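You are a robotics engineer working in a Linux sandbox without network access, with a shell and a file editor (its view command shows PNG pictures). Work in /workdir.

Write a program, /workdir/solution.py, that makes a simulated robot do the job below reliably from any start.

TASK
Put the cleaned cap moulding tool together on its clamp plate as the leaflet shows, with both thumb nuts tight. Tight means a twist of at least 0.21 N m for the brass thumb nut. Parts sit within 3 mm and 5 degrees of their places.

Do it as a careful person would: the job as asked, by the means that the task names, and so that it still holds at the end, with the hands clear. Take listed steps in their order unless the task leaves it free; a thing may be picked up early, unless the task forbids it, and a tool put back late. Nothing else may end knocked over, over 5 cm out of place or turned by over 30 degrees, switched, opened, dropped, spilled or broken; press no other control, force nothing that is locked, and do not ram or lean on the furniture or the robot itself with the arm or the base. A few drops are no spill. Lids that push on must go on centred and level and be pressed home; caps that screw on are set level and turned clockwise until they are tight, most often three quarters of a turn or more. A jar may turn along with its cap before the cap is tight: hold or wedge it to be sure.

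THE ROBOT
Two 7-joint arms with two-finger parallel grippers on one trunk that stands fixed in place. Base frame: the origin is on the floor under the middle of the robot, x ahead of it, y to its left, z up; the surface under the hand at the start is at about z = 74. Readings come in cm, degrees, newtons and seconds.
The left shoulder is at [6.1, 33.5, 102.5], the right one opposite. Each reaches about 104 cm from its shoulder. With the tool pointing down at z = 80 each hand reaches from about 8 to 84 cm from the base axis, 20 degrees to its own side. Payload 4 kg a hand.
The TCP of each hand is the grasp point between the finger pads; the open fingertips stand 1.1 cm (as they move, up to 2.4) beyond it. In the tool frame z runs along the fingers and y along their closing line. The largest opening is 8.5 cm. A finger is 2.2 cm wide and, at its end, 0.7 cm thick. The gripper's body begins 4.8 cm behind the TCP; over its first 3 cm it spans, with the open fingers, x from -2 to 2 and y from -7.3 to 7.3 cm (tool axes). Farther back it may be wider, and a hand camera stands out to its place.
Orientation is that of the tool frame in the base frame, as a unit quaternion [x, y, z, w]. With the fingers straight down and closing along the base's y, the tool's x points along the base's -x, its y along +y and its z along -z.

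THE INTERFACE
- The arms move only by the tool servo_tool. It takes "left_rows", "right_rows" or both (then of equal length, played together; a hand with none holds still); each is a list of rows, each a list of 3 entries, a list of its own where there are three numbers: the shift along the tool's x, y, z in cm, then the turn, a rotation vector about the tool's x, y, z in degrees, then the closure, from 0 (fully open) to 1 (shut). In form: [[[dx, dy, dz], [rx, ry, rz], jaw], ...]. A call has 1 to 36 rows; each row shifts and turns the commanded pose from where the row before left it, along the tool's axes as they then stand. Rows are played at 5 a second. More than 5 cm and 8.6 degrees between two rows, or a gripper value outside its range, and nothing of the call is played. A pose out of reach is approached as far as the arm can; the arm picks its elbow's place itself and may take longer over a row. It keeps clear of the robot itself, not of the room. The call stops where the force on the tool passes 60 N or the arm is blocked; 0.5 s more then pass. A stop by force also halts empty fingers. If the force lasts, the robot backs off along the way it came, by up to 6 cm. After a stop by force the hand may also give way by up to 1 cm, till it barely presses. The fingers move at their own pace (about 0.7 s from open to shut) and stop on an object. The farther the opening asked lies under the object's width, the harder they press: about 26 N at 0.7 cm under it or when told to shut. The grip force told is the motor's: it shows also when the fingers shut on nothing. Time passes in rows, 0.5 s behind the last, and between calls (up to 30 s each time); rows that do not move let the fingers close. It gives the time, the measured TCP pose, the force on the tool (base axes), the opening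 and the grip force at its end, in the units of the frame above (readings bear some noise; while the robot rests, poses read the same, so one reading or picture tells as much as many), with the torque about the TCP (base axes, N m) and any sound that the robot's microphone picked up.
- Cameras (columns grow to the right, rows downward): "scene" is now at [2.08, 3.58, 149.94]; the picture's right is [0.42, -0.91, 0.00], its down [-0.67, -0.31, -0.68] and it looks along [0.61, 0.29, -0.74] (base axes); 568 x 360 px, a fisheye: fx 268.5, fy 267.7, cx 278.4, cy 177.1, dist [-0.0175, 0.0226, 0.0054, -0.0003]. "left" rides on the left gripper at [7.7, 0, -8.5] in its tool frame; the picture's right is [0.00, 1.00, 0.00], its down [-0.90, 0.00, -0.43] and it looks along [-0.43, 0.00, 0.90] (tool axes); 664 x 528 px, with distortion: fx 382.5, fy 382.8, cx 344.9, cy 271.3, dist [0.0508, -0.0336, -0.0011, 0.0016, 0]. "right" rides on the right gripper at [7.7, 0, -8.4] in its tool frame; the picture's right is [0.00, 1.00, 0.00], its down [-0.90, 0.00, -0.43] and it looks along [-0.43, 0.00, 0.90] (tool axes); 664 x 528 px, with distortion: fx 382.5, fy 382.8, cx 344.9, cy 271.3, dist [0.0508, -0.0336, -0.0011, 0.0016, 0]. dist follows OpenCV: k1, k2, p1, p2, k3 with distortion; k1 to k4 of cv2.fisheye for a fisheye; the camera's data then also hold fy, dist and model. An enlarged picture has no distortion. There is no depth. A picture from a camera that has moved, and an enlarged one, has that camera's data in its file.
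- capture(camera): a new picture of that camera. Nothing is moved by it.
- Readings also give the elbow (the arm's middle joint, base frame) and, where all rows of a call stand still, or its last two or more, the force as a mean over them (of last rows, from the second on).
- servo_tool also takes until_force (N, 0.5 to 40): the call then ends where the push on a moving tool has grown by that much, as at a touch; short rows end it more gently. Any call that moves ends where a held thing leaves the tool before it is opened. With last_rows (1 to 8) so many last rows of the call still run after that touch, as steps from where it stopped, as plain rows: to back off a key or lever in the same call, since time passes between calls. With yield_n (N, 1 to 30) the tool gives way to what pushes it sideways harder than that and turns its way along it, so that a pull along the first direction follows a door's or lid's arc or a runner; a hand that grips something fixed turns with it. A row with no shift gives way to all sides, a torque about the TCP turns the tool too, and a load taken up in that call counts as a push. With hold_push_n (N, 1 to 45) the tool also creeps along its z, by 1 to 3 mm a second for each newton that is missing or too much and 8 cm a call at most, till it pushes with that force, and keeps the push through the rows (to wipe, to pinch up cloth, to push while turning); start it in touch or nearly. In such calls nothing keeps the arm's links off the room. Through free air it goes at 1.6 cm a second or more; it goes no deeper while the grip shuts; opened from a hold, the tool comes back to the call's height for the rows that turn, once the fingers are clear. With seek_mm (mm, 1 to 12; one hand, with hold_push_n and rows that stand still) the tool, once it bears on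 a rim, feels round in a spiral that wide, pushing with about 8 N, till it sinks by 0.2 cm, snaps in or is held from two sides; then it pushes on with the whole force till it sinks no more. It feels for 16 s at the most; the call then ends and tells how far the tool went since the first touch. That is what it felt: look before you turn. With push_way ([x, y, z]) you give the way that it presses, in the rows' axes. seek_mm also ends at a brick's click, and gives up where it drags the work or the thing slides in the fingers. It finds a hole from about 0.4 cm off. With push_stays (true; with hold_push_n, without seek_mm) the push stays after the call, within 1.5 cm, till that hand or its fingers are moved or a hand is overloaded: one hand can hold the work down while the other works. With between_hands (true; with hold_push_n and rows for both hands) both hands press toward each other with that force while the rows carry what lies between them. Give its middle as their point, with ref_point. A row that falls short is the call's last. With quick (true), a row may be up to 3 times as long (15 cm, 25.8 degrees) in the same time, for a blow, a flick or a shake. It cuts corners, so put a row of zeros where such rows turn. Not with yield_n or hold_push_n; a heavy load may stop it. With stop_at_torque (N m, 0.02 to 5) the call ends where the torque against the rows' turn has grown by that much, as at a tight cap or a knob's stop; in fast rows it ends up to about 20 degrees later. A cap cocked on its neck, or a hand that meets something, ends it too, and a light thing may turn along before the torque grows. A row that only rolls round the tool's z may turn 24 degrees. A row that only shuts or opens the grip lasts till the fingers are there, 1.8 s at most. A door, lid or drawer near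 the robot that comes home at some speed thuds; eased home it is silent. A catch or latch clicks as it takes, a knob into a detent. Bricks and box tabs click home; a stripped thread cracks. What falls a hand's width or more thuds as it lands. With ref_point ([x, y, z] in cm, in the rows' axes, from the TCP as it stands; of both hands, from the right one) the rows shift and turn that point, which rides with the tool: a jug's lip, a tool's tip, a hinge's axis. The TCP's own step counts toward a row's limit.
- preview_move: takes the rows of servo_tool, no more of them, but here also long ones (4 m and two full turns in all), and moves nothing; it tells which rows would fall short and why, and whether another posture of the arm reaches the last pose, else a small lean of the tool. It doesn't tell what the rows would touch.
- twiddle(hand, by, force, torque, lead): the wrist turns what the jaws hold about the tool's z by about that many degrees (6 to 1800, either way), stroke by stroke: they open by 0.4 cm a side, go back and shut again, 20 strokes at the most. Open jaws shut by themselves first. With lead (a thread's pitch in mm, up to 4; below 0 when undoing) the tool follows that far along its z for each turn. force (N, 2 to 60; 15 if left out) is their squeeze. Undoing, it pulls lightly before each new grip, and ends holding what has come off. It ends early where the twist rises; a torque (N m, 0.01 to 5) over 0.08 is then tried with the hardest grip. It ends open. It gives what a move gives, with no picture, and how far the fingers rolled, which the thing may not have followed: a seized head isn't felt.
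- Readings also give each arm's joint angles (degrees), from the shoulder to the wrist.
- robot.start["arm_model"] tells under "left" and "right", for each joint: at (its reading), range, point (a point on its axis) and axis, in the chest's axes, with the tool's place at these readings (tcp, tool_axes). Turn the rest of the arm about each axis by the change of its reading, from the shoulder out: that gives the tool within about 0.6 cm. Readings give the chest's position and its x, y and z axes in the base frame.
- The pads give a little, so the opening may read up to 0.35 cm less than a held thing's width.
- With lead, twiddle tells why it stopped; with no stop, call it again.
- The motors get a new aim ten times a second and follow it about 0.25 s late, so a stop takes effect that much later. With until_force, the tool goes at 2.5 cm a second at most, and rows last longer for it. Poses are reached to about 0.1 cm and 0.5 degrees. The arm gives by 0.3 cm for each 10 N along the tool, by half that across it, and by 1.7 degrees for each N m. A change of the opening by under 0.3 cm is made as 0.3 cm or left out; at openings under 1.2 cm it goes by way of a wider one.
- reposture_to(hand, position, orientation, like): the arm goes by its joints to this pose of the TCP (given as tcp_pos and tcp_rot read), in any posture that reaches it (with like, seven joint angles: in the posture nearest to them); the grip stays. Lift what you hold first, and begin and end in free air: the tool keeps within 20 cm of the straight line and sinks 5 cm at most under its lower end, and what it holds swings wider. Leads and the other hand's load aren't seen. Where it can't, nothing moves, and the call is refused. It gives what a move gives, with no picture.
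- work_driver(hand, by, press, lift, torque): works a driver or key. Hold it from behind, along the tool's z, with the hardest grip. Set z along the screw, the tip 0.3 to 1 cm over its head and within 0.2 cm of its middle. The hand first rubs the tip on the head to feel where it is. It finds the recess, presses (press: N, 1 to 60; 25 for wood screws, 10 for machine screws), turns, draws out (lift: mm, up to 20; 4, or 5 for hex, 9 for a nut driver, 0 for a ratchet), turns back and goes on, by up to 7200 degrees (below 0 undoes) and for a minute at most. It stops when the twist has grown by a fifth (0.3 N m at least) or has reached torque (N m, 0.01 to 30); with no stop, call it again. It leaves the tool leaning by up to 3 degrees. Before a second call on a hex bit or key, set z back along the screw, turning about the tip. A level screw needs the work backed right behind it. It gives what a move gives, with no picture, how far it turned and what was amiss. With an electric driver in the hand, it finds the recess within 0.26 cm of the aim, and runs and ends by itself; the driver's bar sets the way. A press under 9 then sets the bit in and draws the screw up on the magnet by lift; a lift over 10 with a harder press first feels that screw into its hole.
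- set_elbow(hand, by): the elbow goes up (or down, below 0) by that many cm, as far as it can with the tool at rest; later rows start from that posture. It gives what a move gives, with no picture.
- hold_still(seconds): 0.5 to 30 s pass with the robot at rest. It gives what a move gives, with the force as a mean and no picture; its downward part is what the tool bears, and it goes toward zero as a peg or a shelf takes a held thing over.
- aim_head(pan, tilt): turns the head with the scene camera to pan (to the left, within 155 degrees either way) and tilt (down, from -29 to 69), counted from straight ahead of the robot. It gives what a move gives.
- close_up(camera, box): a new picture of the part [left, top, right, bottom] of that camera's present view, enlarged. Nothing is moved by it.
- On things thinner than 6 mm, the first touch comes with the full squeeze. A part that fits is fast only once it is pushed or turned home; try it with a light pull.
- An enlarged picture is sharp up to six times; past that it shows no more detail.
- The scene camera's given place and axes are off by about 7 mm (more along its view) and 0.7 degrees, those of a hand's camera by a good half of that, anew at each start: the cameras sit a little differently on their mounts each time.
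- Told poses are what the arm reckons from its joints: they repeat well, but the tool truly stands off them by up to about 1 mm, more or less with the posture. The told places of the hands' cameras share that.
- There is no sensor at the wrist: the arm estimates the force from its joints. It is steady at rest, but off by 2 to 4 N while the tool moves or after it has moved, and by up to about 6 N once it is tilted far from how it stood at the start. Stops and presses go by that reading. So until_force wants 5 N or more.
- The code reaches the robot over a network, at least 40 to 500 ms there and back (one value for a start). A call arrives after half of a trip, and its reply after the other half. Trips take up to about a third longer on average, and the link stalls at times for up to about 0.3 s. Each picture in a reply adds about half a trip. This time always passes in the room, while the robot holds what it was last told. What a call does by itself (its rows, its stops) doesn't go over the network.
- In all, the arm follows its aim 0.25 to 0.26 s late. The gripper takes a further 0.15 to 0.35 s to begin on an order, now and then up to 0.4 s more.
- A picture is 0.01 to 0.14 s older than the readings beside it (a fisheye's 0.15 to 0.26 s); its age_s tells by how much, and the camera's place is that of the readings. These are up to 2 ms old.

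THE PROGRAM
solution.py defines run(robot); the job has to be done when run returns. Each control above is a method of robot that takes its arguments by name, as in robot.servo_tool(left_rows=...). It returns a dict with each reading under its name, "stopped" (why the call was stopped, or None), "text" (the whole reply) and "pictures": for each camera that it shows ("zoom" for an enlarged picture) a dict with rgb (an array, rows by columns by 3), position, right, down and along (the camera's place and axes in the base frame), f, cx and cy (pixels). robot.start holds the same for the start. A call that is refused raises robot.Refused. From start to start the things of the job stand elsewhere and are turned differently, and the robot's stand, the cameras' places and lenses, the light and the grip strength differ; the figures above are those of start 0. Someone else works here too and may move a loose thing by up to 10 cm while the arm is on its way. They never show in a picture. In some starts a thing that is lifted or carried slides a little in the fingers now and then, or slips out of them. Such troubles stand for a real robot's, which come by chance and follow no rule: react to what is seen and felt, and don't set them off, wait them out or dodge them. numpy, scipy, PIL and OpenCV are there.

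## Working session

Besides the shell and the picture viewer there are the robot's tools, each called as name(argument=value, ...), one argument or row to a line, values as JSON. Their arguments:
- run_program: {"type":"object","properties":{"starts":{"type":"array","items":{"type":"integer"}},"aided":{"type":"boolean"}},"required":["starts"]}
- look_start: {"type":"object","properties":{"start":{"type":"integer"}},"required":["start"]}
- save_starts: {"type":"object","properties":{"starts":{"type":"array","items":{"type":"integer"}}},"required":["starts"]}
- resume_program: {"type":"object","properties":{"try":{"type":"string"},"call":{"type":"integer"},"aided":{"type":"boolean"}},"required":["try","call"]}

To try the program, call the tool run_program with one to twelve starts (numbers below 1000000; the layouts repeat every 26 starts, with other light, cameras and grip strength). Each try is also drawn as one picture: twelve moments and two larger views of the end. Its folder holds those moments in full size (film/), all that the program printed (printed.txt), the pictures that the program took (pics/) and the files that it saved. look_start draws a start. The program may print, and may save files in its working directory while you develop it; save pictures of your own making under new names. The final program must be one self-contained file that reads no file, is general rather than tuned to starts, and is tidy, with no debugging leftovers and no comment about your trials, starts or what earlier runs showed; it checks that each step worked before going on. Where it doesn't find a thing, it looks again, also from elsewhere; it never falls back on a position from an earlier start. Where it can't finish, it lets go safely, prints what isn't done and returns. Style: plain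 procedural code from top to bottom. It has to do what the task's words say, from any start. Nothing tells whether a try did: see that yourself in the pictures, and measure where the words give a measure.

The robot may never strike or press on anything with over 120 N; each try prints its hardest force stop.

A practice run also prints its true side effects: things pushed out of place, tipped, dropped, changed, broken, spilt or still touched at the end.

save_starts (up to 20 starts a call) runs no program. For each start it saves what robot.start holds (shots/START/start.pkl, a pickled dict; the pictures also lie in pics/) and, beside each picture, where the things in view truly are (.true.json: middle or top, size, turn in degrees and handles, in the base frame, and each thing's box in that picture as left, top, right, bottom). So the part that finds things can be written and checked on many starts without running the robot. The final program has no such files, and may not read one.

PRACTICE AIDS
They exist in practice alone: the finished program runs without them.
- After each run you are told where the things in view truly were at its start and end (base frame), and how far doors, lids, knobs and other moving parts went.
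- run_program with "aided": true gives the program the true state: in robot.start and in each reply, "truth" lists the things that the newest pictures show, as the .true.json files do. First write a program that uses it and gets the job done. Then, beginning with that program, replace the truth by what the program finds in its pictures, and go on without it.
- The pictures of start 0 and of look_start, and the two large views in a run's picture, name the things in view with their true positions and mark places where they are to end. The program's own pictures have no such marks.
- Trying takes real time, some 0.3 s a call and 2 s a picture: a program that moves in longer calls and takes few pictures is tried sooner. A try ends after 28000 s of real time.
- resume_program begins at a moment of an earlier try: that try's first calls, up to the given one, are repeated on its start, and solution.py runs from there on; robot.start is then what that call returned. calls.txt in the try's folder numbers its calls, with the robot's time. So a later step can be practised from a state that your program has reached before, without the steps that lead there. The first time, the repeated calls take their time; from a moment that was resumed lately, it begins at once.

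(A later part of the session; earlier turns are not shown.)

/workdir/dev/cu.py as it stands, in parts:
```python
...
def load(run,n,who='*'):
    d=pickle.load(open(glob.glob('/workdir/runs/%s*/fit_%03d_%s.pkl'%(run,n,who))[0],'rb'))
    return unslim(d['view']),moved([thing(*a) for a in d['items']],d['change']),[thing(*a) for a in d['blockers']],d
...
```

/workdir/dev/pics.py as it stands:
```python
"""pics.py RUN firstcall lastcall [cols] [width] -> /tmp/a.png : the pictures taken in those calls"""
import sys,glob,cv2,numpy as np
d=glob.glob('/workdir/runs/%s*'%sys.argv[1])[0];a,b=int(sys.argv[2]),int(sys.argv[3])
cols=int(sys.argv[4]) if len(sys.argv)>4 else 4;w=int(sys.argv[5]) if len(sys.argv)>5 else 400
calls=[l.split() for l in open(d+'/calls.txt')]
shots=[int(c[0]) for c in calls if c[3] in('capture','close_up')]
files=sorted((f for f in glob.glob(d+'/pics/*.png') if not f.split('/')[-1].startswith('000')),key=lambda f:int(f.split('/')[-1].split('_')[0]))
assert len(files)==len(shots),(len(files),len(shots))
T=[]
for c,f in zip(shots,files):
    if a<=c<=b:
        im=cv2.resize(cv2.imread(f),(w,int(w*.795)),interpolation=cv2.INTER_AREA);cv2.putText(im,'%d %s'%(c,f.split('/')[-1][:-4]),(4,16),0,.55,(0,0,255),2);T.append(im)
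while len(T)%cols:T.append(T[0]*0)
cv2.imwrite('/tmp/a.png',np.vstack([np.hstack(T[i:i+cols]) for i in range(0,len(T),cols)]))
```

View /tmp/ends.png

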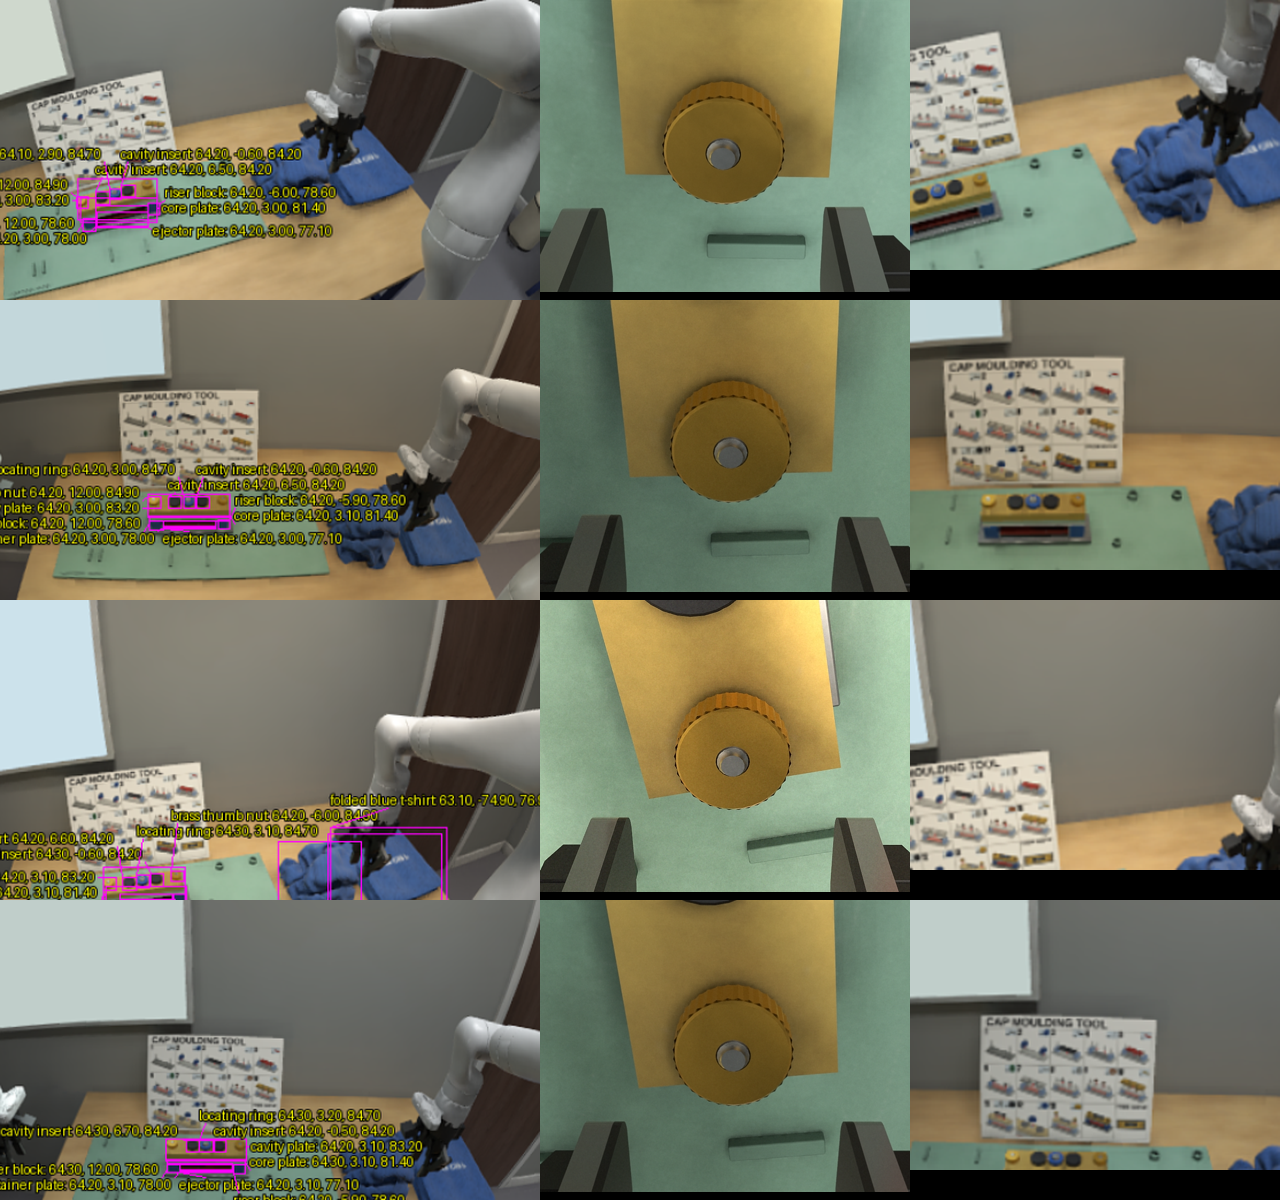

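View /tmp/a.png

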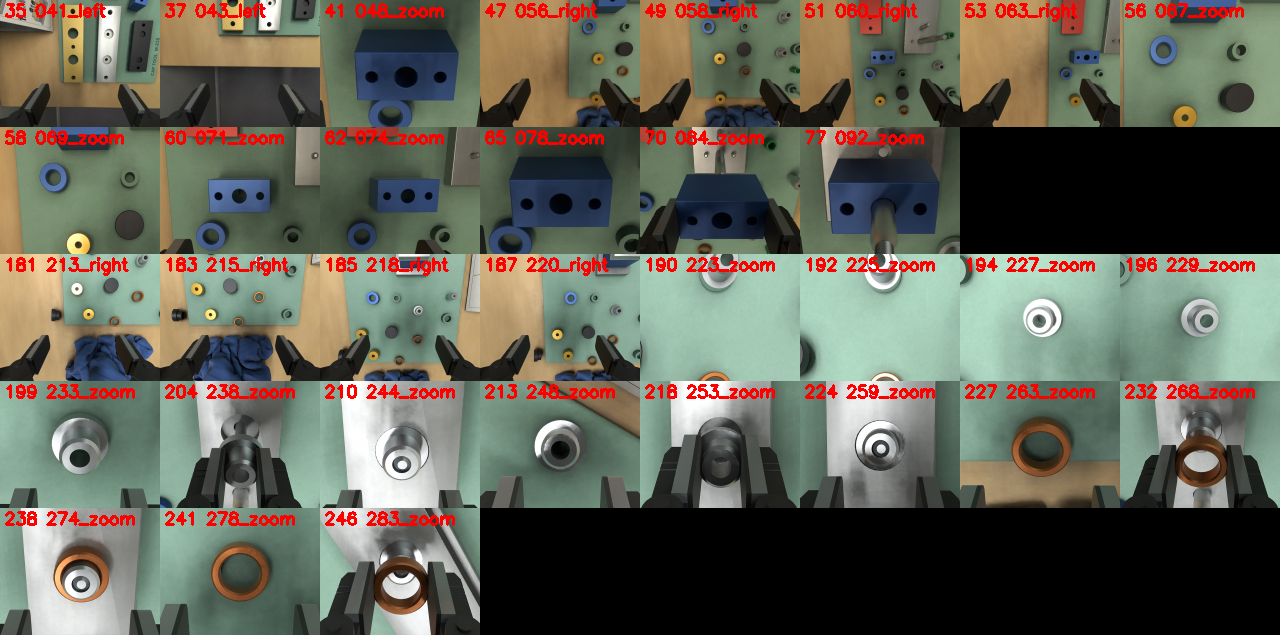

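run_program(
  starts=[316,421,553,632,711,842,973,1042],
)

```text
start 316: the program ran to its end; ended at 1108 s after 388 calls; force stops 0; side effects: none; picture: runs/037_start316/film.png
truly, at the start (base frame, cm): ejector plate middle [58.7, 28.5, 76.5], turned -90.0 degrees; retainer plate middle [57.2, 3.0, 76.4], turned -90.0 degrees; core plate middle [68.2, 28.5, 76.8], turned -90.0 degrees; cavity plate middle [78.0, 28.5, 77.0], turned -90.0 degrees; riser block middle [59.0, 13.6, 77.2], turned 76.0 degrees; ejector pin middle [79.0, -19.9, 78.4], turned -90.0 degrees; return spring middle [76.7, 14.6, 76.3], turned -148.0 degrees; core insert middle [63.1, -17.6, 76.2], turned 130.0 degrees; stripper ring middle [57.8, -25.3, 75.6], turned 138.0 degrees; cavity insert middle [66.0, -25.7, 76.2], turned 3.0 degrees; riser block middle [57.2, -9.8, 77.2], turned -90.0 degrees; ejector pin middle [79.0, -30.7, 78.4], turned -90.0 degrees; return spring middle [76.6, -23.6, 76.3], turned -30.0 degrees; core insert middle [72.2, -23.5, 76.2], turned -142.0 degrees; stripper ring middle [83.1, -37.5, 74.4], turned -122.0 degrees; cavity insert middle [49.8, -32.4, 75.0], turned 93.0 degrees
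truly, at the end (base frame, cm): ejector plate middle [69.2, 3.0, 77.1], turned -90.0 degrees; retainer plate middle [69.2, 3.0, 78.0], turned -90.0 degrees; core plate middle [69.3, 3.0, 81.4], turned -90.0 degrees; cavity plate middle [69.3, 3.0, 83.2], turned -90.0 degrees; riser block middle [69.2, 12.0, 78.6], turned 90.0 degrees; core insert middle [69.2, 6.6, 82.5], turned 100.0 degrees; stripper ring middle [69.3, 6.6, 82.6], turned 107.0 degrees; cavity insert middle [69.2, 6.6, 84.2], turned -26.0 degrees; riser block middle [69.2, -6.0, 78.6], turned -90.0 degrees; ejector pin middle [69.2, -0.6, 80.3], turned -60.0 degrees; core insert middle [69.3, -0.6, 82.5], turned 173.0 degrees; stripper ring middle [69.3, -0.6, 82.6], turned -31.0 degrees; cavity insert middle [69.3, -0.7, 84.2], turned -26.0 degrees; sprue bush middle [69.2, 3.0, 84.0], turned 92.0 degrees; locating ring middle [69.2, 3.0, 84.7], turned -162.0 degrees; brass thumb nut middle [69.2, 12.0, 84.9], turned -124.0 degrees
Trying again: the sprue bush is no longer where it was.
A thumb nut is down and resists a twist of 0.57 N m.
A thumb nut is down and resists a twist of 0.58 N m.
The tool is assembled and both thumb nuts are tight.

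start 421: the program ran to its end; ended at 1065 s after 354 calls; force stops 0; side effects: none; picture: runs/037_start421/film.png
truly, at the start (base frame, cm): ejector plate middle [53.7, 18.5, 76.5], turned -90.0 degrees; retainer plate middle [52.2, -7.0, 76.4], turned -90.0 degrees; core plate middle [63.2, 18.5, 76.8], turned -90.0 degrees; cavity plate middle [73.0, 18.5, 77.0], turned -90.0 degrees; riser block middle [52.2, 5.8, 77.2], turned -90.0 degrees; ejector pin middle [74.0, -29.9, 78.4], turned -90.0 degrees; return spring middle [74.2, -16.0, 76.3], turned -80.0 degrees; core insert middle [73.6, -6.1, 76.2], turned 129.0 degrees; stripper ring middle [65.6, -32.0, 75.6], turned 134.0 degrees; cavity insert middle [60.4, -29.9, 76.2], turned -90.0 degrees; riser block middle [55.8, -19.0, 77.2], turned -111.0 degrees; ejector pin middle [74.0, -40.7, 78.4], turned -90.0 degrees; return spring middle [71.1, -35.8, 76.3], turned -95.0 degrees; core insert middle [50.6, -29.6, 76.2], turned 175.0 degrees; stripper ring middle [43.7, -42.3, 74.4], turned -10.0 degrees; cavity insert middle [73.7, -49.9, 75.0], turned 161.0 degrees
truly, at the end (base frame, cm): ejector plate middle [64.3, -6.9, 77.1], turned -90.0 degrees; retainer plate middle [64.2, -6.9, 78.0], turned -90.0 degrees; core plate middle [64.3, -7.0, 81.4], turned -90.0 degrees; cavity plate middle [64.3, -6.9, 83.2], turned -90.0 degrees; riser block middle [64.3, 2.1, 78.6], turned -90.0 degrees; ejector pin middle [64.3, -3.4, 80.3], turned -60.0 degrees; core insert middle [64.3, -3.3, 82.5], turned -170.0 degrees; stripper ring middle [64.3, -3.3, 82.6], turned 119.0 degrees; cavity insert middle [64.3, -3.3, 84.2], turned -90.0 degrees; riser block middle [64.2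, -15.9, 78.6], turned -90.0 degrees; ejector pin middle [64.3, -10.5, 80.3], turned -120.0 degrees; core insert middle [64.3, -10.5, 82.5], turned 175.0 degrees; stripper ring middle [64.3, -10.5, 82.6], turned 65.0 degrees; cavity insert middle [64.3, -10.5, 84.2], turned -150.0 degrees; sprue bush middle [64.3, -6.9, 84.0], turned -116.0 degrees; locating ring middle [64.3, -6.9, 84.7], turned -90.0 degrees
A thumb nut is down and resists a twist of 0.43 N m.
A thumb nut is down and resists a twist of 0.48 N m.
The tool is assembled and both thumb nuts are tight.

start 553: the program ran to its end; ended at 1253 s after 387 calls; force stops 0; side effects: none; picture: runs/037_start553/film.png
truly, at the start (base frame, cm): ejector plate middle [53.7, 28.5, 76.5], turned -90.0 degrees; retainer plate middle [52.2, 3.0, 76.4], turned -90.0 degrees; core plate middle [63.2, 28.5, 76.8], turned -90.0 degrees; cavity plate middle [73.0, 28.5, 77.0], turned -90.0 degrees; riser block middle [52.2, 15.8, 77.2], turned -90.0 degrees; ejector pin middle [74.0, -19.9, 78.4], turned -90.0 degrees; return spring middle [58.2, 1.9, 76.3], turned -76.0 degrees; core insert middle [71.4, -11.0, 76.2], turned 1.0 degrees; stripper ring middle [53.0, -25.4, 75.6], turned 171.0 degrees; cavity insert middle [60.4, -19.9, 76.2], turned -90.0 degrees; riser block middle [53.1, -8.6, 77.2], turned -69.0 degrees; ejector pin middle [74.0, -30.7, 78.4], turned -90.0 degrees; return spring middle [71.4, -24.2, 76.3], turned 56.0 degrees; core insert middle [65.7, -23.1, 76.2], turned -106.0 degrees; stripper ring middle [83.1, -25.0, 74.4], turned 101.0 degrees; cavity insert middle [44.9, -33.3, 75.0], turned -164.0 degrees
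truly, at the end (base frame, cm): ejector plate middle [64.2, 3.0, 77.1], turned -90.0 degrees; retainer plate middle [64.2, 3.1, 78.0], turned -90.0 degrees; core plate middle [64.2, 3.1, 81.4], turned -90.0 degrees; cavity plate middle [64.2, 3.1, 83.2], turned -90.0 degrees; riser block middle [64.3, 12.0, 78.6], turned -90.0 degrees; ejector pin middle [64.2, 6.7, 80.3], turned -88.0 degrees; core insert middle [64.2, 6.7, 82.5], turned -31.0 degrees; stripper ring middle [64.3, -0.4, 82.6], turned 167.0 degrees; cavity insert middle [64.2, 6.7, 84.2], turned -135.0 degrees; riser block middle [64.2, -5.9, 78.6], turned -90.0 degrees; ejector pin middle [64.2, -0.5, 80.3], turned -58.0 degrees; core insert middle [64.2, -0.5, 82.5], turned -103.0 degrees; stripper ring middle [64.3, 6.7, 82.6], turned 176.0 degrees; cavity insert middle [64.2, -0.5, 84.2], turned -44.0 degrees; sprue bush middle [64.3, 3.1, 84.0], turned -53.0 degrees; locating ring middle [64.3, 3.1, 84.7], turned -90.0 degrees
Trying again: the riser block is no longer where it was.
A thumb nut is down and resists a twist of 0.40 N m.
A thumb nut is down and resists a twist of 0.51 N m.
The tool is assembled and both thumb nuts are tight.

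start 632: the program ran to its end; ended at 1060 s after 381 calls; force stops 0; side effects: none; picture: runs/037_start632/film.png
truly, at the start (base frame, cm): ejector plate middle [53.7, 28.5, 76.5], turned -90.0 degrees; retainer plate middle [52.2, 3.0, 76.4], turned -90.0 degrees; core plate middle [63.2, 28.5, 76.8], turned -90.0 degrees; cavity plate middle [73.0, 28.5, 77.0], turned -90.0 degrees; riser block middle [52.2, 15.8, 77.2], turned -90.0 degrees; ejector pin middle [74.0, -19.9, 78.4], turned -90.0 degrees; return spring middle [58.1, 1.2, 76.3], turned -152.0 degrees; core insert middle [71.7, -4.0, 76.2], turned 116.0 degrees; stripper ring middle [51.0, -25.4, 75.6], turned 118.0 degrees; cavity insert middle [67.2, -19.6, 76.2], turned -61.0 degrees; riser block middle [50.4, -10.3, 77.2], turned 17.0 degrees; ejector pin middle [74.0, -30.7, 78.4], turned -90.0 degrees; return spring middle [56.6, -12.0, 76.3], turned 108.0 degrees; core insert middle [55.8, -25.9, 76.2], turned -116.0 degrees; stripper ring middle [84.0, -28.5, 74.4], turned -28.0 degrees; cavity insert middle [80.4, -35.4, 75.0], turned -115.0 degrees
truly, at the end (base frame, cm): ejector plate middle [64.2, 3.0, 77.1], turned -90.0 degrees; retainer plate middle [64.2, 3.0, 78.0], turned -90.0 degrees; core plate middle [64.3, 3.0, 81.4], turned -90.0 degrees; cavity plate middle [64.3, 3.0, 83.2], turned -90.0 degrees; riser block middle [64.3, 12.0, 78.6], turned -90.0 degrees; ejector pin middle [64.2, 6.6, 80.3], turned -87.0 degrees; core insert middle [64.3, 6.6, 82.5], turned 147.0 degrees; stripper ring middle [64.3, 6.6, 82.6], turned 68.0 degrees; cavity insert middle [64.3, 6.6, 84.2], turned -102.0 degrees; riser block middle [64.2, -6.0, 78.6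], turned 90.0 degrees; ejector pin middle [64.3, -0.6, 80.3], turned -57.0 degrees; core insert middle [64.3, -0.6, 82.5], turned -116.0 degrees; stripper ring middle [64.3, -0.6, 82.6], turned 46.0 degrees; cavity insert middle [64.3, -0.7, 84.2], turned -27.0 degrees; locating ring middle [64.3, 3.0, 84.7], turned -90.0 degrees; brass thumb nut middle [64.2, 12.0, 84.9], turned 35.0 degrees
Trying again: the stripper ring slipped out of the fingers.
A thumb nut is down and resists a twist of 0.50 N m.
A thumb nut is down and resists a twist of 0.39 N m.
The tool is assembled and both thumb nuts are tight.

start 711: the program ran to its end; ended at 1117 s after 416 calls; force stops 0; side effects: none; picture: runs/037_start711/film.png
truly, at the start (base frame, cm): ejector plate middle [53.7, 28.5, 76.5], turned -90.0 degrees; retainer plate middle [52.2, 3.0, 76.4], turned -90.0 degrees; core plate middle [63.2, 28.5, 76.8], turned -90.0 degrees; cavity plate middle [73.0, 28.5, 77.0], turned -90.0 degrees; riser block middle [52.5, 14.8, 77.2], turned 108.0 degrees; ejector pin middle [74.0, -19.9, 78.4], turned -90.0 degrees; return spring middle [57.1, -3.7, 76.3], turned 49.0 degrees; stripper ring middle [69.8, -27.9, 75.6], turned 175.0 degrees; cavity insert middle [59.6, -19.4, 76.2], turned 20.0 degrees; riser block middle [53.9, -13.3, 77.2], turned -91.0 degrees; ejector pin middle [74.0, -30.7, 78.4], turned -90.0 degrees; return spring middle [70.7, -18.8, 76.3], turned -115.0 degrees; core insert middle [66.1, -19.0, 76.2], turned 138.0 degrees; stripper ring middle [52.7, -30.1, 75.6], turned -89.0 degrees; cavity insert middle [80.1, -36.5, 75.0], turned 49.0 degrees; sprue bush middle [63.0, -14.1, 76.8], turned 109.0 degrees
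truly, at the end (base frame, cm): ejector plate middle [64.2, 3.0, 77.1], turned -90.0 degrees; retainer plate middle [64.2, 3.0, 78.0], turned -90.0 degrees; core plate middle [64.2, 3.0, 81.4], turned -90.0 degrees; cavity plate middle [64.2, 3.0, 83.2], turned -90.0 degrees; riser block middle [64.2, 12.0, 78.6], turned 90.0 degrees; ejector pin middle [64.2, 6.6, 80.3], turned -91.0 degrees; core insert middle [64.2, 6.7, 82.5], turned 41.0 degrees; stripper ring middle [64.2, 6.6, 82.6], turned 145.0 degrees; cavity insert middle [64.2, 6.6, 84.2], turned -26.0 degrees; riser block middle [64.2, -6.0, 78.6], turned -90.0 degrees; ejector pin middle [64.2, -0.6, 80.3], turned -60.0 degrees; core insert middle [64.2, -0.5, 82.5], turned 136.0 degrees; stripper ring middle [64.2, -0.5, 82.6], turned -75.0 degrees; cavity insert middle [64.1, -0.6, 84.2], turned 139.0 degrees; locating ring middle [64.2, 3.0, 84.7], turned -102.0 degrees; brass thumb nut middle [64.2, 12.0, 84.9], turned -59.0 degrees
Trying again: the core plate slipped out of the fingers.
A thumb nut is down and resists a twist of 0.46 N m.
Trying again: the thumb nut slipped out of the fingers.
A thumb nut is down and resists a twist of 0.60 N m.
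The tool is assembled and both thumb nuts are tight.

start 842: the program ran to its end; ended at 1161 s after 380 calls; force stops 0; side effects: none; picture: runs/037_start842/film.png
truly, at the start (base frame, cm): ejector plate middle [53.7, 28.5, 76.5], turned -90.0 degrees; retainer plate middle [52.2, 3.0, 76.4], turned -90.0 degrees; core plate middle [63.2, 28.5, 76.8], turned -90.0 degrees; cavity plate middle [73.0, 28.5, 77.0], turned -90.0 degrees; riser block middle [52.2, 15.8, 77.2], turned -90.0 degrees; ejector pin middle [74.0, -19.9, 78.4], turned -90.0 degrees; return spring middle [74.9, 0.9, 76.3], turned 34.0 degrees; core insert middle [64.8, -13.8, 76.2], turned 117.0 degrees; stripper ring middle [68.6, -19.4, 75.6], turned 157.0 degrees; cavity insert middle [53.6, -25.3, 76.2], turned 7.0 degrees; riser block middle [52.2, -9.8, 77.2], turned -90.0 degrees; ejector pin middle [74.0, -30.7, 78.4], turned -90.0 degrees; return spring middle [73.2, -27.5, 76.3], turned -2.0 degrees; core insert middle [61.2, -18.5, 76.2], turned 83.0 degrees; stripper ring middle [76.8, -39.1, 74.4], turned 51.0 degrees; cavity insert middle [46.9, -28.9, 76.2], turned -121.0 degrees
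truly, at the end (base frame, cm): ejector plate middle [64.2, 3.0, 77.1], turned -90.0 degrees; retainer plate middle [64.2, 3.1, 78.0], turned -90.0 degrees; core plate middle [64.2, 3.0, 81.4], turned -90.0 degrees; cavity plate middle [64.3, 3.0, 83.2], turned -90.0 degrees; riser block middle [64.3, 12.0, 78.6], turned -90.0 degrees; ejector pin middle [64.3, 6.6, 80.3], turned -88.0 degrees; core insert middle [64.3, 6.6, 82.5], turned 63.0 degrees; stripper ring middle [64.2, 6.7, 82.6], turned 127.0 degrees; cavity insert middle [64.3, 6.6, 84.2], turned -56.0 degrees; riser block middle [64.3, -5.9, 78.6], turned -90.0 degrees; ejector pin middle [64.2, -0.6, 80.3], turned -60.0 degrees; core insert middle [64.2, -0.5, 82.5], turned 81.0 degrees; stripper ring middle [64.2, -0.5, 82.6], turned 110.0 degrees; cavity insert middle [64.3, -0.6, 84.2], turned -46.0 degrees; sprue bush middle [64.3, 3.1, 84.0], turned -39.0 degrees; locating ring middle [64.3, 3.1, 84.7], turned -91.0 degrees
Trying again: the cavity plate slipped out of the fingers.
A thumb nut is down and resists a twist of 0.48 N m.
A thumb nut is down and resists a twist of 0.48 N m.
The tool is assembled and both thumb nuts are tight.

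start 973: the program ran to its end; ended at 1205 s after 393 calls; force stops 0; side effects: none; picture: runs/037_start973/film.png
truly, at the start (base frame, cm): ejector plate middle [53.7, 28.5, 76.5], turned -90.0 degrees; retainer plate middle [52.2, 3.0, 76.4], turned -90.0 degrees; core plate middle [63.2, 28.5, 76.8], turned -90.0 degrees; cavity plate middle [73.0, 28.5, 77.0], turned -90.0 degrees; riser block middle [52.2, 15.8, 77.2], turned -90.0 degrees; ejector pin middle [74.0, -19.9, 78.4], turned -90.0 degrees; core insert middle [57.5, 10.2, 76.2], turned 80.0 degrees; stripper ring middle [70.3, -28.0, 75.6], turned 11.0 degrees; cavity insert middle [60.0, -21.7, 76.2], turned 153.0 degrees; riser block middle [54.1, -13.9, 77.2], turned 76.0 degrees; ejector pin middle [74.0, -30.7, 78.4], turned -90.0 degrees; return spring middle [73.3, -23.1, 76.3], turned 125.0 degrees; core insert middle [52.0, -25.3, 76.2], turned -168.0 degrees; stripper ring middle [77.4, -38.4, 74.4], turned -25.0 degrees; cavity insert middle [82.9, -26.1, 75.0], turned 88.0 degrees; locating ring middle [65.9, -19.9, 75.7], turned 62.0 degrees
truly, at the end (base frame, cm): ejector plate middle [64.1, 3.1, 77.1], turned -91.0 degrees; retainer plate middle [64.1, 3.0, 78.0], turned -90.0 degrees; core plate middle [64.1, 3.1, 81.4], turned -91.0 degrees; cavity plate middle [64.1, 3.1, 83.2], turned -90.0 degrees; riser block middle [64.2, 12.0, 78.6], turned -91.0 degrees; ejector pin middle [64.1, 6.7, 80.3], turned -91.0 degrees; core insert middle [64.1, 6.7, 82.5], turned 5.0 degrees; stripper ring middle [64.1, 6.7, 82.6], turned -19.0 degrees; cavity insert middle [64.1, 6.7, 84.2], turned 108.0 degrees; riser block middle [64.0, -6.0, 78.6],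 turned 89.0 degrees; ejector pin middle [64.1, -0.5, 80.3], turned -61.0 degrees; core insert middle [64.0, -0.5, 82.5], turned -169.0 degrees; stripper ring middle [64.1, -0.5, 82.6], turned 35.0 degrees; cavity insert middle [64.0, -0.5, 84.2], turned 163.0 degrees; sprue bush middle [64.1, 3.1, 84.0], turned -142.0 degrees; locating ring middle [64.1, 3.1, 84.7], turned 61.0 degrees
Trying again: the fingers missed the riser block.
A thumb nut is down and resists a twist of 0.46 N m.
A thumb nut is down and resists a twist of 0.53 N m.
The tool is assembled and both thumb nuts are tight.

start 1042: the program ran to its end; ended at 1273 s after 479 calls; force stops 0; side effects: none; picture: runs/037_start1042/film.png
truly, at the start (base frame, cm): ejector plate middle [53.7, 28.5, 76.5], turned -90.0 degrees; retainer plate middle [52.2, 3.0, 76.4], turned -90.0 degrees; core plate middle [63.2, 28.5, 76.8], turned -90.0 degrees; cavity plate middle [73.0, 28.5, 77.0], turned -90.0 degrees; riser block middle [55.7, 15.9, 77.2], turned -5.0 degrees; ejector pin middle [74.0, -19.9, 78.4], turned -90.0 degrees; return spring middle [74.4, -10.5, 76.3], turned 167.0 degrees; core insert middle [60.5, -11.7, 76.2], turned 6.0 degrees; stripper ring middle [70.1, -25.2, 75.6], turned 126.0 degrees; cavity insert middle [60.4, -19.9, 76.2], turned -90.0 degrees; riser block middle [54.9, -14.0, 77.2], turned 27.0 degrees; ejector pin middle [74.0, -30.7, 78.4], turned -90.0 degrees; return spring middle [74.0, -25.3, 76.3], turned -90.0 degrees; core insert middle [67.2, -19.9, 76.2], turned -90.0 degrees; stripper ring middle [43.2, -37.8, 74.4], turned 13.0 degrees; cavity insert middle [83.1, -23.5, 75.0], turned -166.0 degrees
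truly, at the end (base frame, cm): ejector plate middle [64.2, 3.0, 77.1], turned -90.0 degrees; retainer plate middle [64.2, 3.0, 78.0], turned -90.0 degrees; core plate middle [64.2, 3.0, 81.4], turned -90.0 degrees; cavity plate middle [64.2, 3.0, 83.2], turned -90.0 degrees; riser block middle [64.2, 12.0, 78.6], turned -90.0 degrees; ejector pin middle [64.2, 6.6, 80.3], turned -90.0 degrees; core insert middle [64.2, 6.7, 82.5], turned -70.0 degrees; stripper ring middle [64.2, 6.7, 82.6], turned 96.0 degrees; cavity insert middle [64.3, 6.7, 84.2], turned -135.0 degrees; riser block middle [64.2, -6.0, 78.6], turned 90.0 degrees; ejector pin middle [64.2, -0.5, 80.3], turned -60.0 degrees; core insert middle [64.1, -0.5, 82.5], turned -84.0 degrees; stripper ring middle [64.1, -0.5, 82.6], turned 131.0 degrees; cavity insert middle [64.2, -0.6, 84.2], turned -105.0 degrees; sprue bush middle [64.3, 3.1, 84.0], turned 18.0 degrees; locating ring middle [64.3, 3.0, 84.7], turned -90.0 degrees
Trying again: the core insert slipped out of the fingers.
Trying again: the core insert slipped out of the fingers.
Trying again: the fingers missed the stripper ring.
A thumb nut is down and resists a twist of 0.35 N m.
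A thumb nut is down and resists a twist of 0.33 N m.
The tool is assembled and both thumb nuts are tight.
```

```bash
cd /workdir; cat > /tmp/g.py <<'E'
import glob,cv2,numpy as np,json
runs=['036_start77','036_start84','036_start105','036_start119']+['037_start%d'%s for s in (316,421,553,632,711,842,973,1042)]
rows=[]
for r in runs:
    im=cv2.imread(sorted(glob.glob(f'runs/{r}/film/*.png'))[-1])
    h=cv2.cvtColor(im,cv2.COLOR_BGR2HSV); m=((h[...,0]>45)&(h[...,0]<85)&(h[...,1]>35)&(h[...,2]>70)).astype(np.uint8)
    n,l,st,_=cv2.connectedComponentsWithStats(m); x,y,w,hh,_=st[1+st[1:,4].argmax()]
    c=cv2.getRectSubPix(im,(280,150),(float(x+w/2+5),float(y+hh/2)))
    c=cv2.resize(c,(420,225),interpolation=cv2.INTER_CUBIC); cv2.putText(c,r[4:],(4,16),0,.55,(0,0,255),2); rows.append(c)
cv2.imwrite('/tmp/a.png',np.vstack([np.hstack(rows[i:i+3]) for i in range(0,12,3)]))
# the close-up after the last twiddle of each nut, and close-ups that show green springs on the stack
out=[]
for r in runs:
    calls=[l.split() for l in open(f'runs/{r}/calls.txt')]
    shots=[int(c[0]) for c in calls if c[3] in('capture','close_up')]
    files=sorted((f for f in glob.glob(f'runs/{r}/pics/*.png') if not f.split('/')[-1].startswith('000')),key=lambda f:int(f.split('/')[-1].split('_')[0]))
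    tw=[int(c[0]) for c in calls if c[3]=='twiddle']
    after=sorted({min(i for i,s in enumerate(shots) if s>t) for t in tw})
    side=lambda i:(lambda d:d['position'][1]+d['along'][1]/-d['along'][2]*(d['position'][2]-85))(json.load(open(files[i][:-4]+'.json')))
    ys=[side(i) for i in after]; first=[i for i,y in zip(after,ys) if abs(y-ys[0])<9][-1]
    def red(f):
        h=cv2.cvtColor(cv2.imread(f),cv2.COLOR_BGR2HSV); return (((h[...,0]<6)|(h[...,0]>174))&(h[...,1]>120)).mean()
    def green(f):
        h=cv2.cvtColor(cv2.imread(f),cv2.COLOR_BGR2HSV); return ((h[...,0]>45)&(h[...,0]<80)&(h[...,1]>130)).mean()
    sp=[f for f in files if 'zoom' in f and red(f)>0.08 and green(f)>0.002]
    pick=[sp[1] if len(sp)>1 else sp[0],sp[min(3,len(sp)-1)],files[first],files[after[-1]]]
    t=[cv2.resize(cv2.imread(f),(160,127),interpolation=cv2.INTER_AREA) for f in pick]; cv2.putText(t[0],r[9:],(4,16),0,.55,(0,255,255),2); out.append(np.hstack(t))
cv2.imwrite('/tmp/b.png',np.vstack([np.hstack(out[i:i+2]) for i in range(0,12,2)]))
E
python /tmp/g.py
```

```text
(no output)
```

View /tmp/a.png

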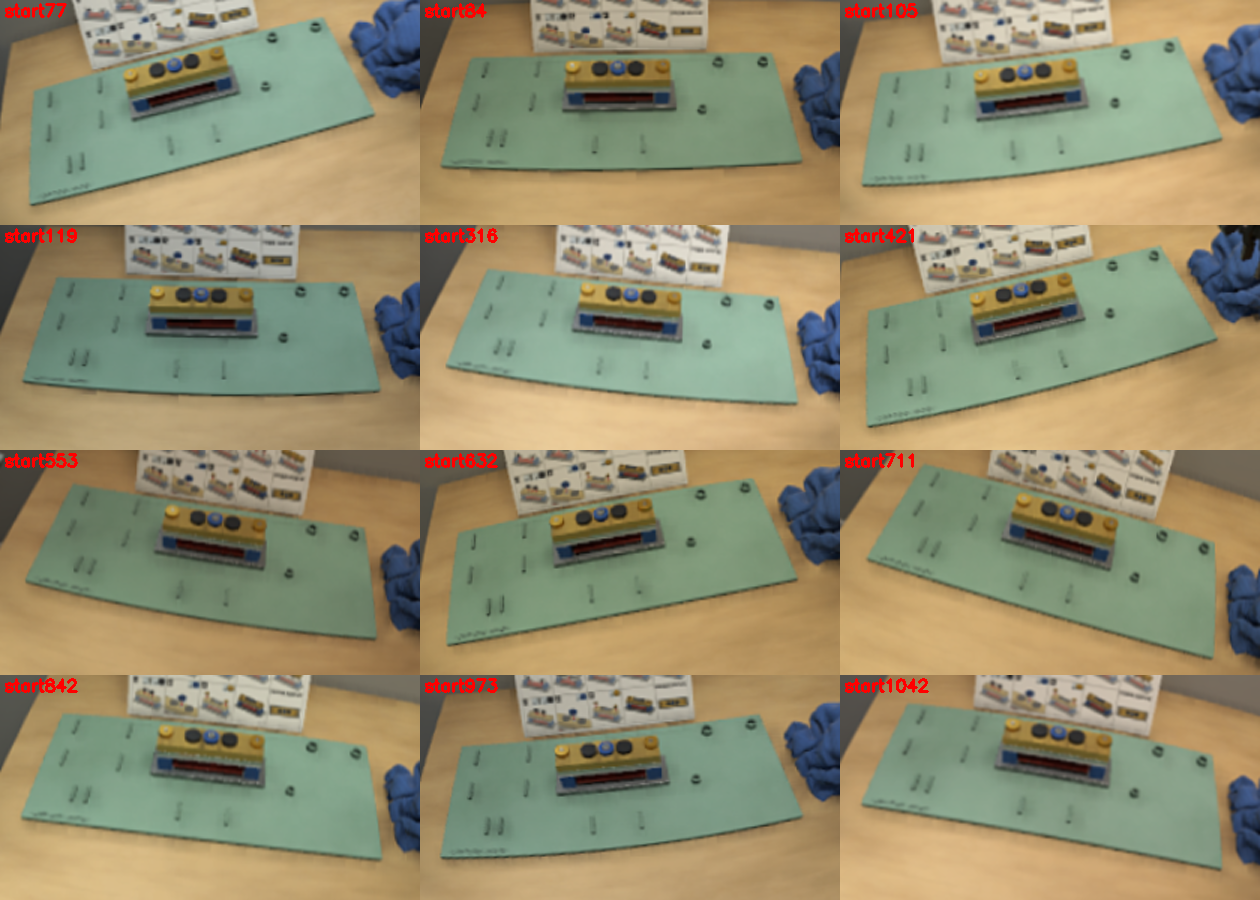

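View /tmp/b.png

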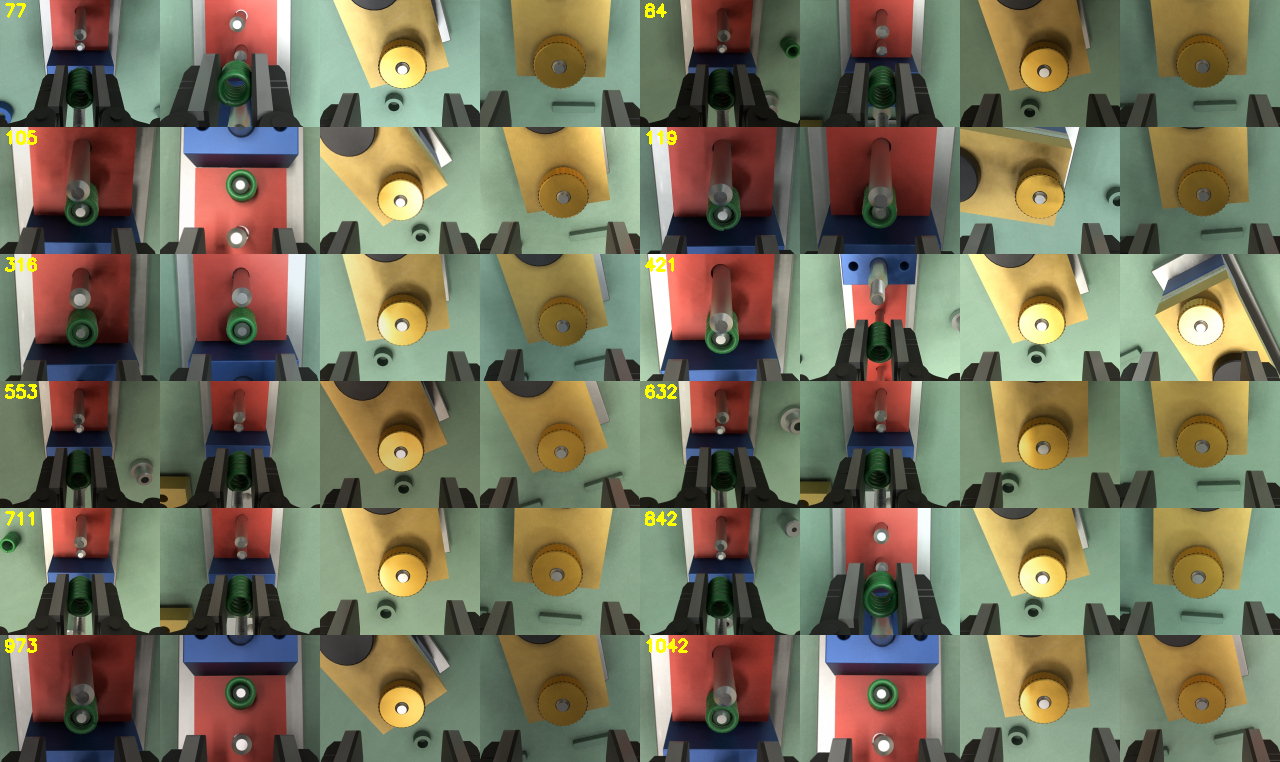

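```bash
cd /workdir; cat > /tmp/h.py <<'E'
import glob,cv2,numpy as np
runs=['036_start77','036_start84','036_start105','036_start119']+['037_start%d'%s for s in (316,421,553,632,711,842,973,1042)]
out=[]
for r in runs:
    files=sorted(glob.glob(f'runs/{r}/pics/*zoom.png'),key=lambda f:int(f.split('/')[-1].split('_')[0]))
    def share(f):
        h=cv2.cvtColor(cv2.imread(f),cv2.COLOR_BGR2HSV)
        return (((h[...,0]<6)|(h[...,0]>174))&(h[...,1]>120)).mean(),((h[...,0]>45)&(h[...,0]<85)&(h[...,1]>130)).mean(),(h[400:,:,2]<45).mean()
    S=[(f,share(f)) for f in files]
    sp=[f for f,(a,b,c) in S if a>0.14 and b>0.004][-4:]
    t=[cv2.resize(cv2.imread(f),(160,127),interpolation=cv2.INTER_AREA) for f in sp]
    while len(t)<4: t.append(np.zeros((127,160,3),np.uint8))
    cv2.putText(t[0],r[9:],(4,16),0,.55,(0,255,255),2); out.append(np.hstack(t))
cv2.imwrite('/tmp/b.png',np.vstack([np.hstack(out[i:i+2]) for i in range(0,12,2)]))
E
python /tmp/h.py; cmp solution.py /tmp/final_v3.py && cmp solution.py runs/037_start1042/solution.py && echo same; sed -n 1,22p solution.py; grep -nEi "open\(|pickle|truth|imwrite|imread|sleep|debug|todo|trial|start [0-9]" solution.py; grep -n "print(" solution.py; grep -h "Trying" runs/03[67]*/printed.txt | sort | uniq -c; grep -ho "twist of [0-9.]*" runs/03[67]*/printed.txt | sort | sed -n '1p;$p'
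```

```text
same
"""Assemble the cap moulding tool on its clamp plate, in the leaflet's order.

The hand cameras survey the bench and are calibrated on the plates and on the
fingertips. Each part is then measured where it lies, again in the fingers, and
against its seat, before it is lowered under a force guard and checked.
Lengths are in cm and angles in degrees. A pose is a 4 x 4 matrix; a part's own
frame has its origin in the middle of its underside and z pointing up.
"""
from functools import lru_cache
from itertools import product
from types import SimpleNamespace as Record

import cv2
import numpy as np
from scipy.spatial.transform import Rotation

# ---------------------------------------------------------------- the parts


def solid(tint, size=None, tiers=(), holes=(), bevel=0.0, two_way=False):
    """A block (size) or a turned part (tiers of radius, foot, top), less its holes.

1963:                print(f"A thumb nut is down and resists a twist of {taken:.2f} N m.")
2039:            print(f"Trying again: {trouble}.")
2073:            print(f"While standing clear: {trouble}.")
2085:        print("The tool is assembled and both thumb nuts are tight.")
2087:        print(f"Stopped: {trouble}. Not fitted: {', '.join(name for name, _, _ in to_do)}.")
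      1 Trying again: the cavity insert is no longer where it was.
      1 Trying again: the cavity plate slipped out of the fingers.
      3 Trying again: the core insert slipped out of the fingers.
      1 Trying again: the core plate slipped out of the fingers.
      1 Trying again: the fingers met something beside the riser block.
      1 Trying again: the fingers missed the core insert.
      1 Trying again: the fingers missed the riser block.
      1 Trying again: the fingers missed the stripper ring.
      1 Trying again: the riser block is no longer where it was.
      1 Trying again: the sprue bush is no longer where it was.
      1 Trying again: the stripper ring slipped out of the fingers.
      1 Trying again: the thumb nut slipped out of the fingers.
twist of 0.31
twist of 0.60
```

View /tmp/b.png

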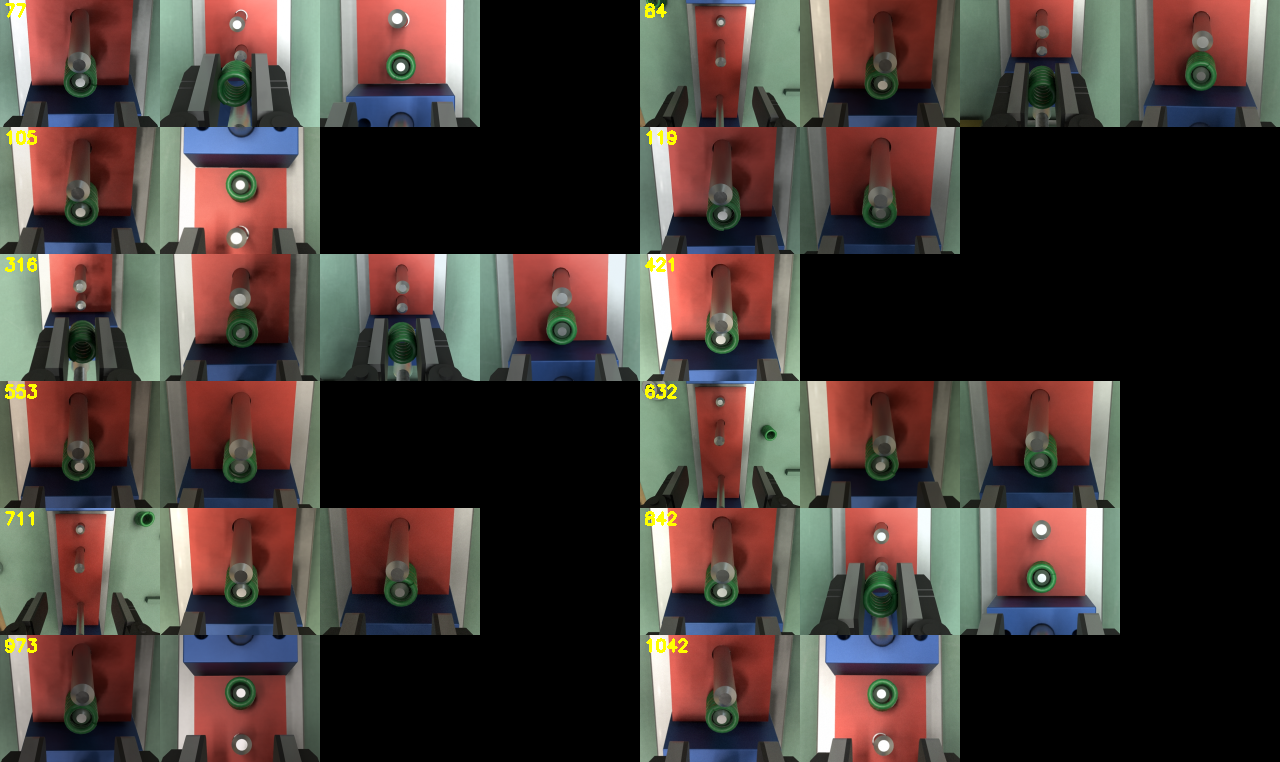

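```bash
cd /workdir; python dev/pics.py 037_start421 130 185 6 210
```

```text
(no output)
```

View /tmp/a.png

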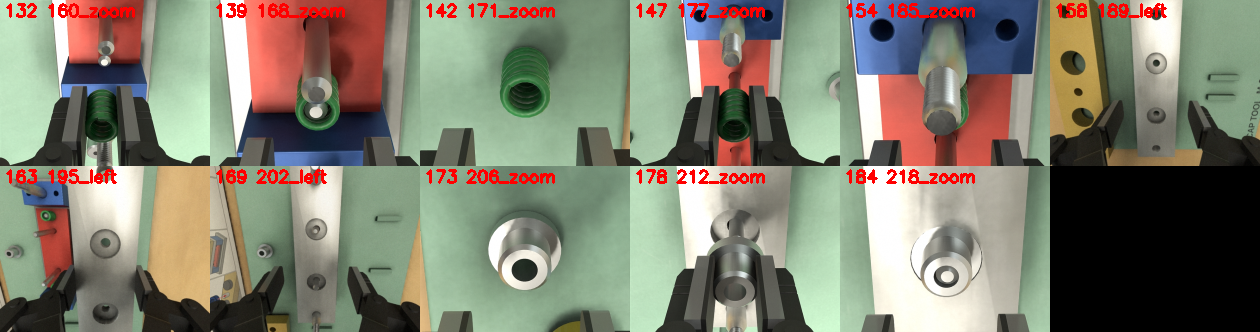

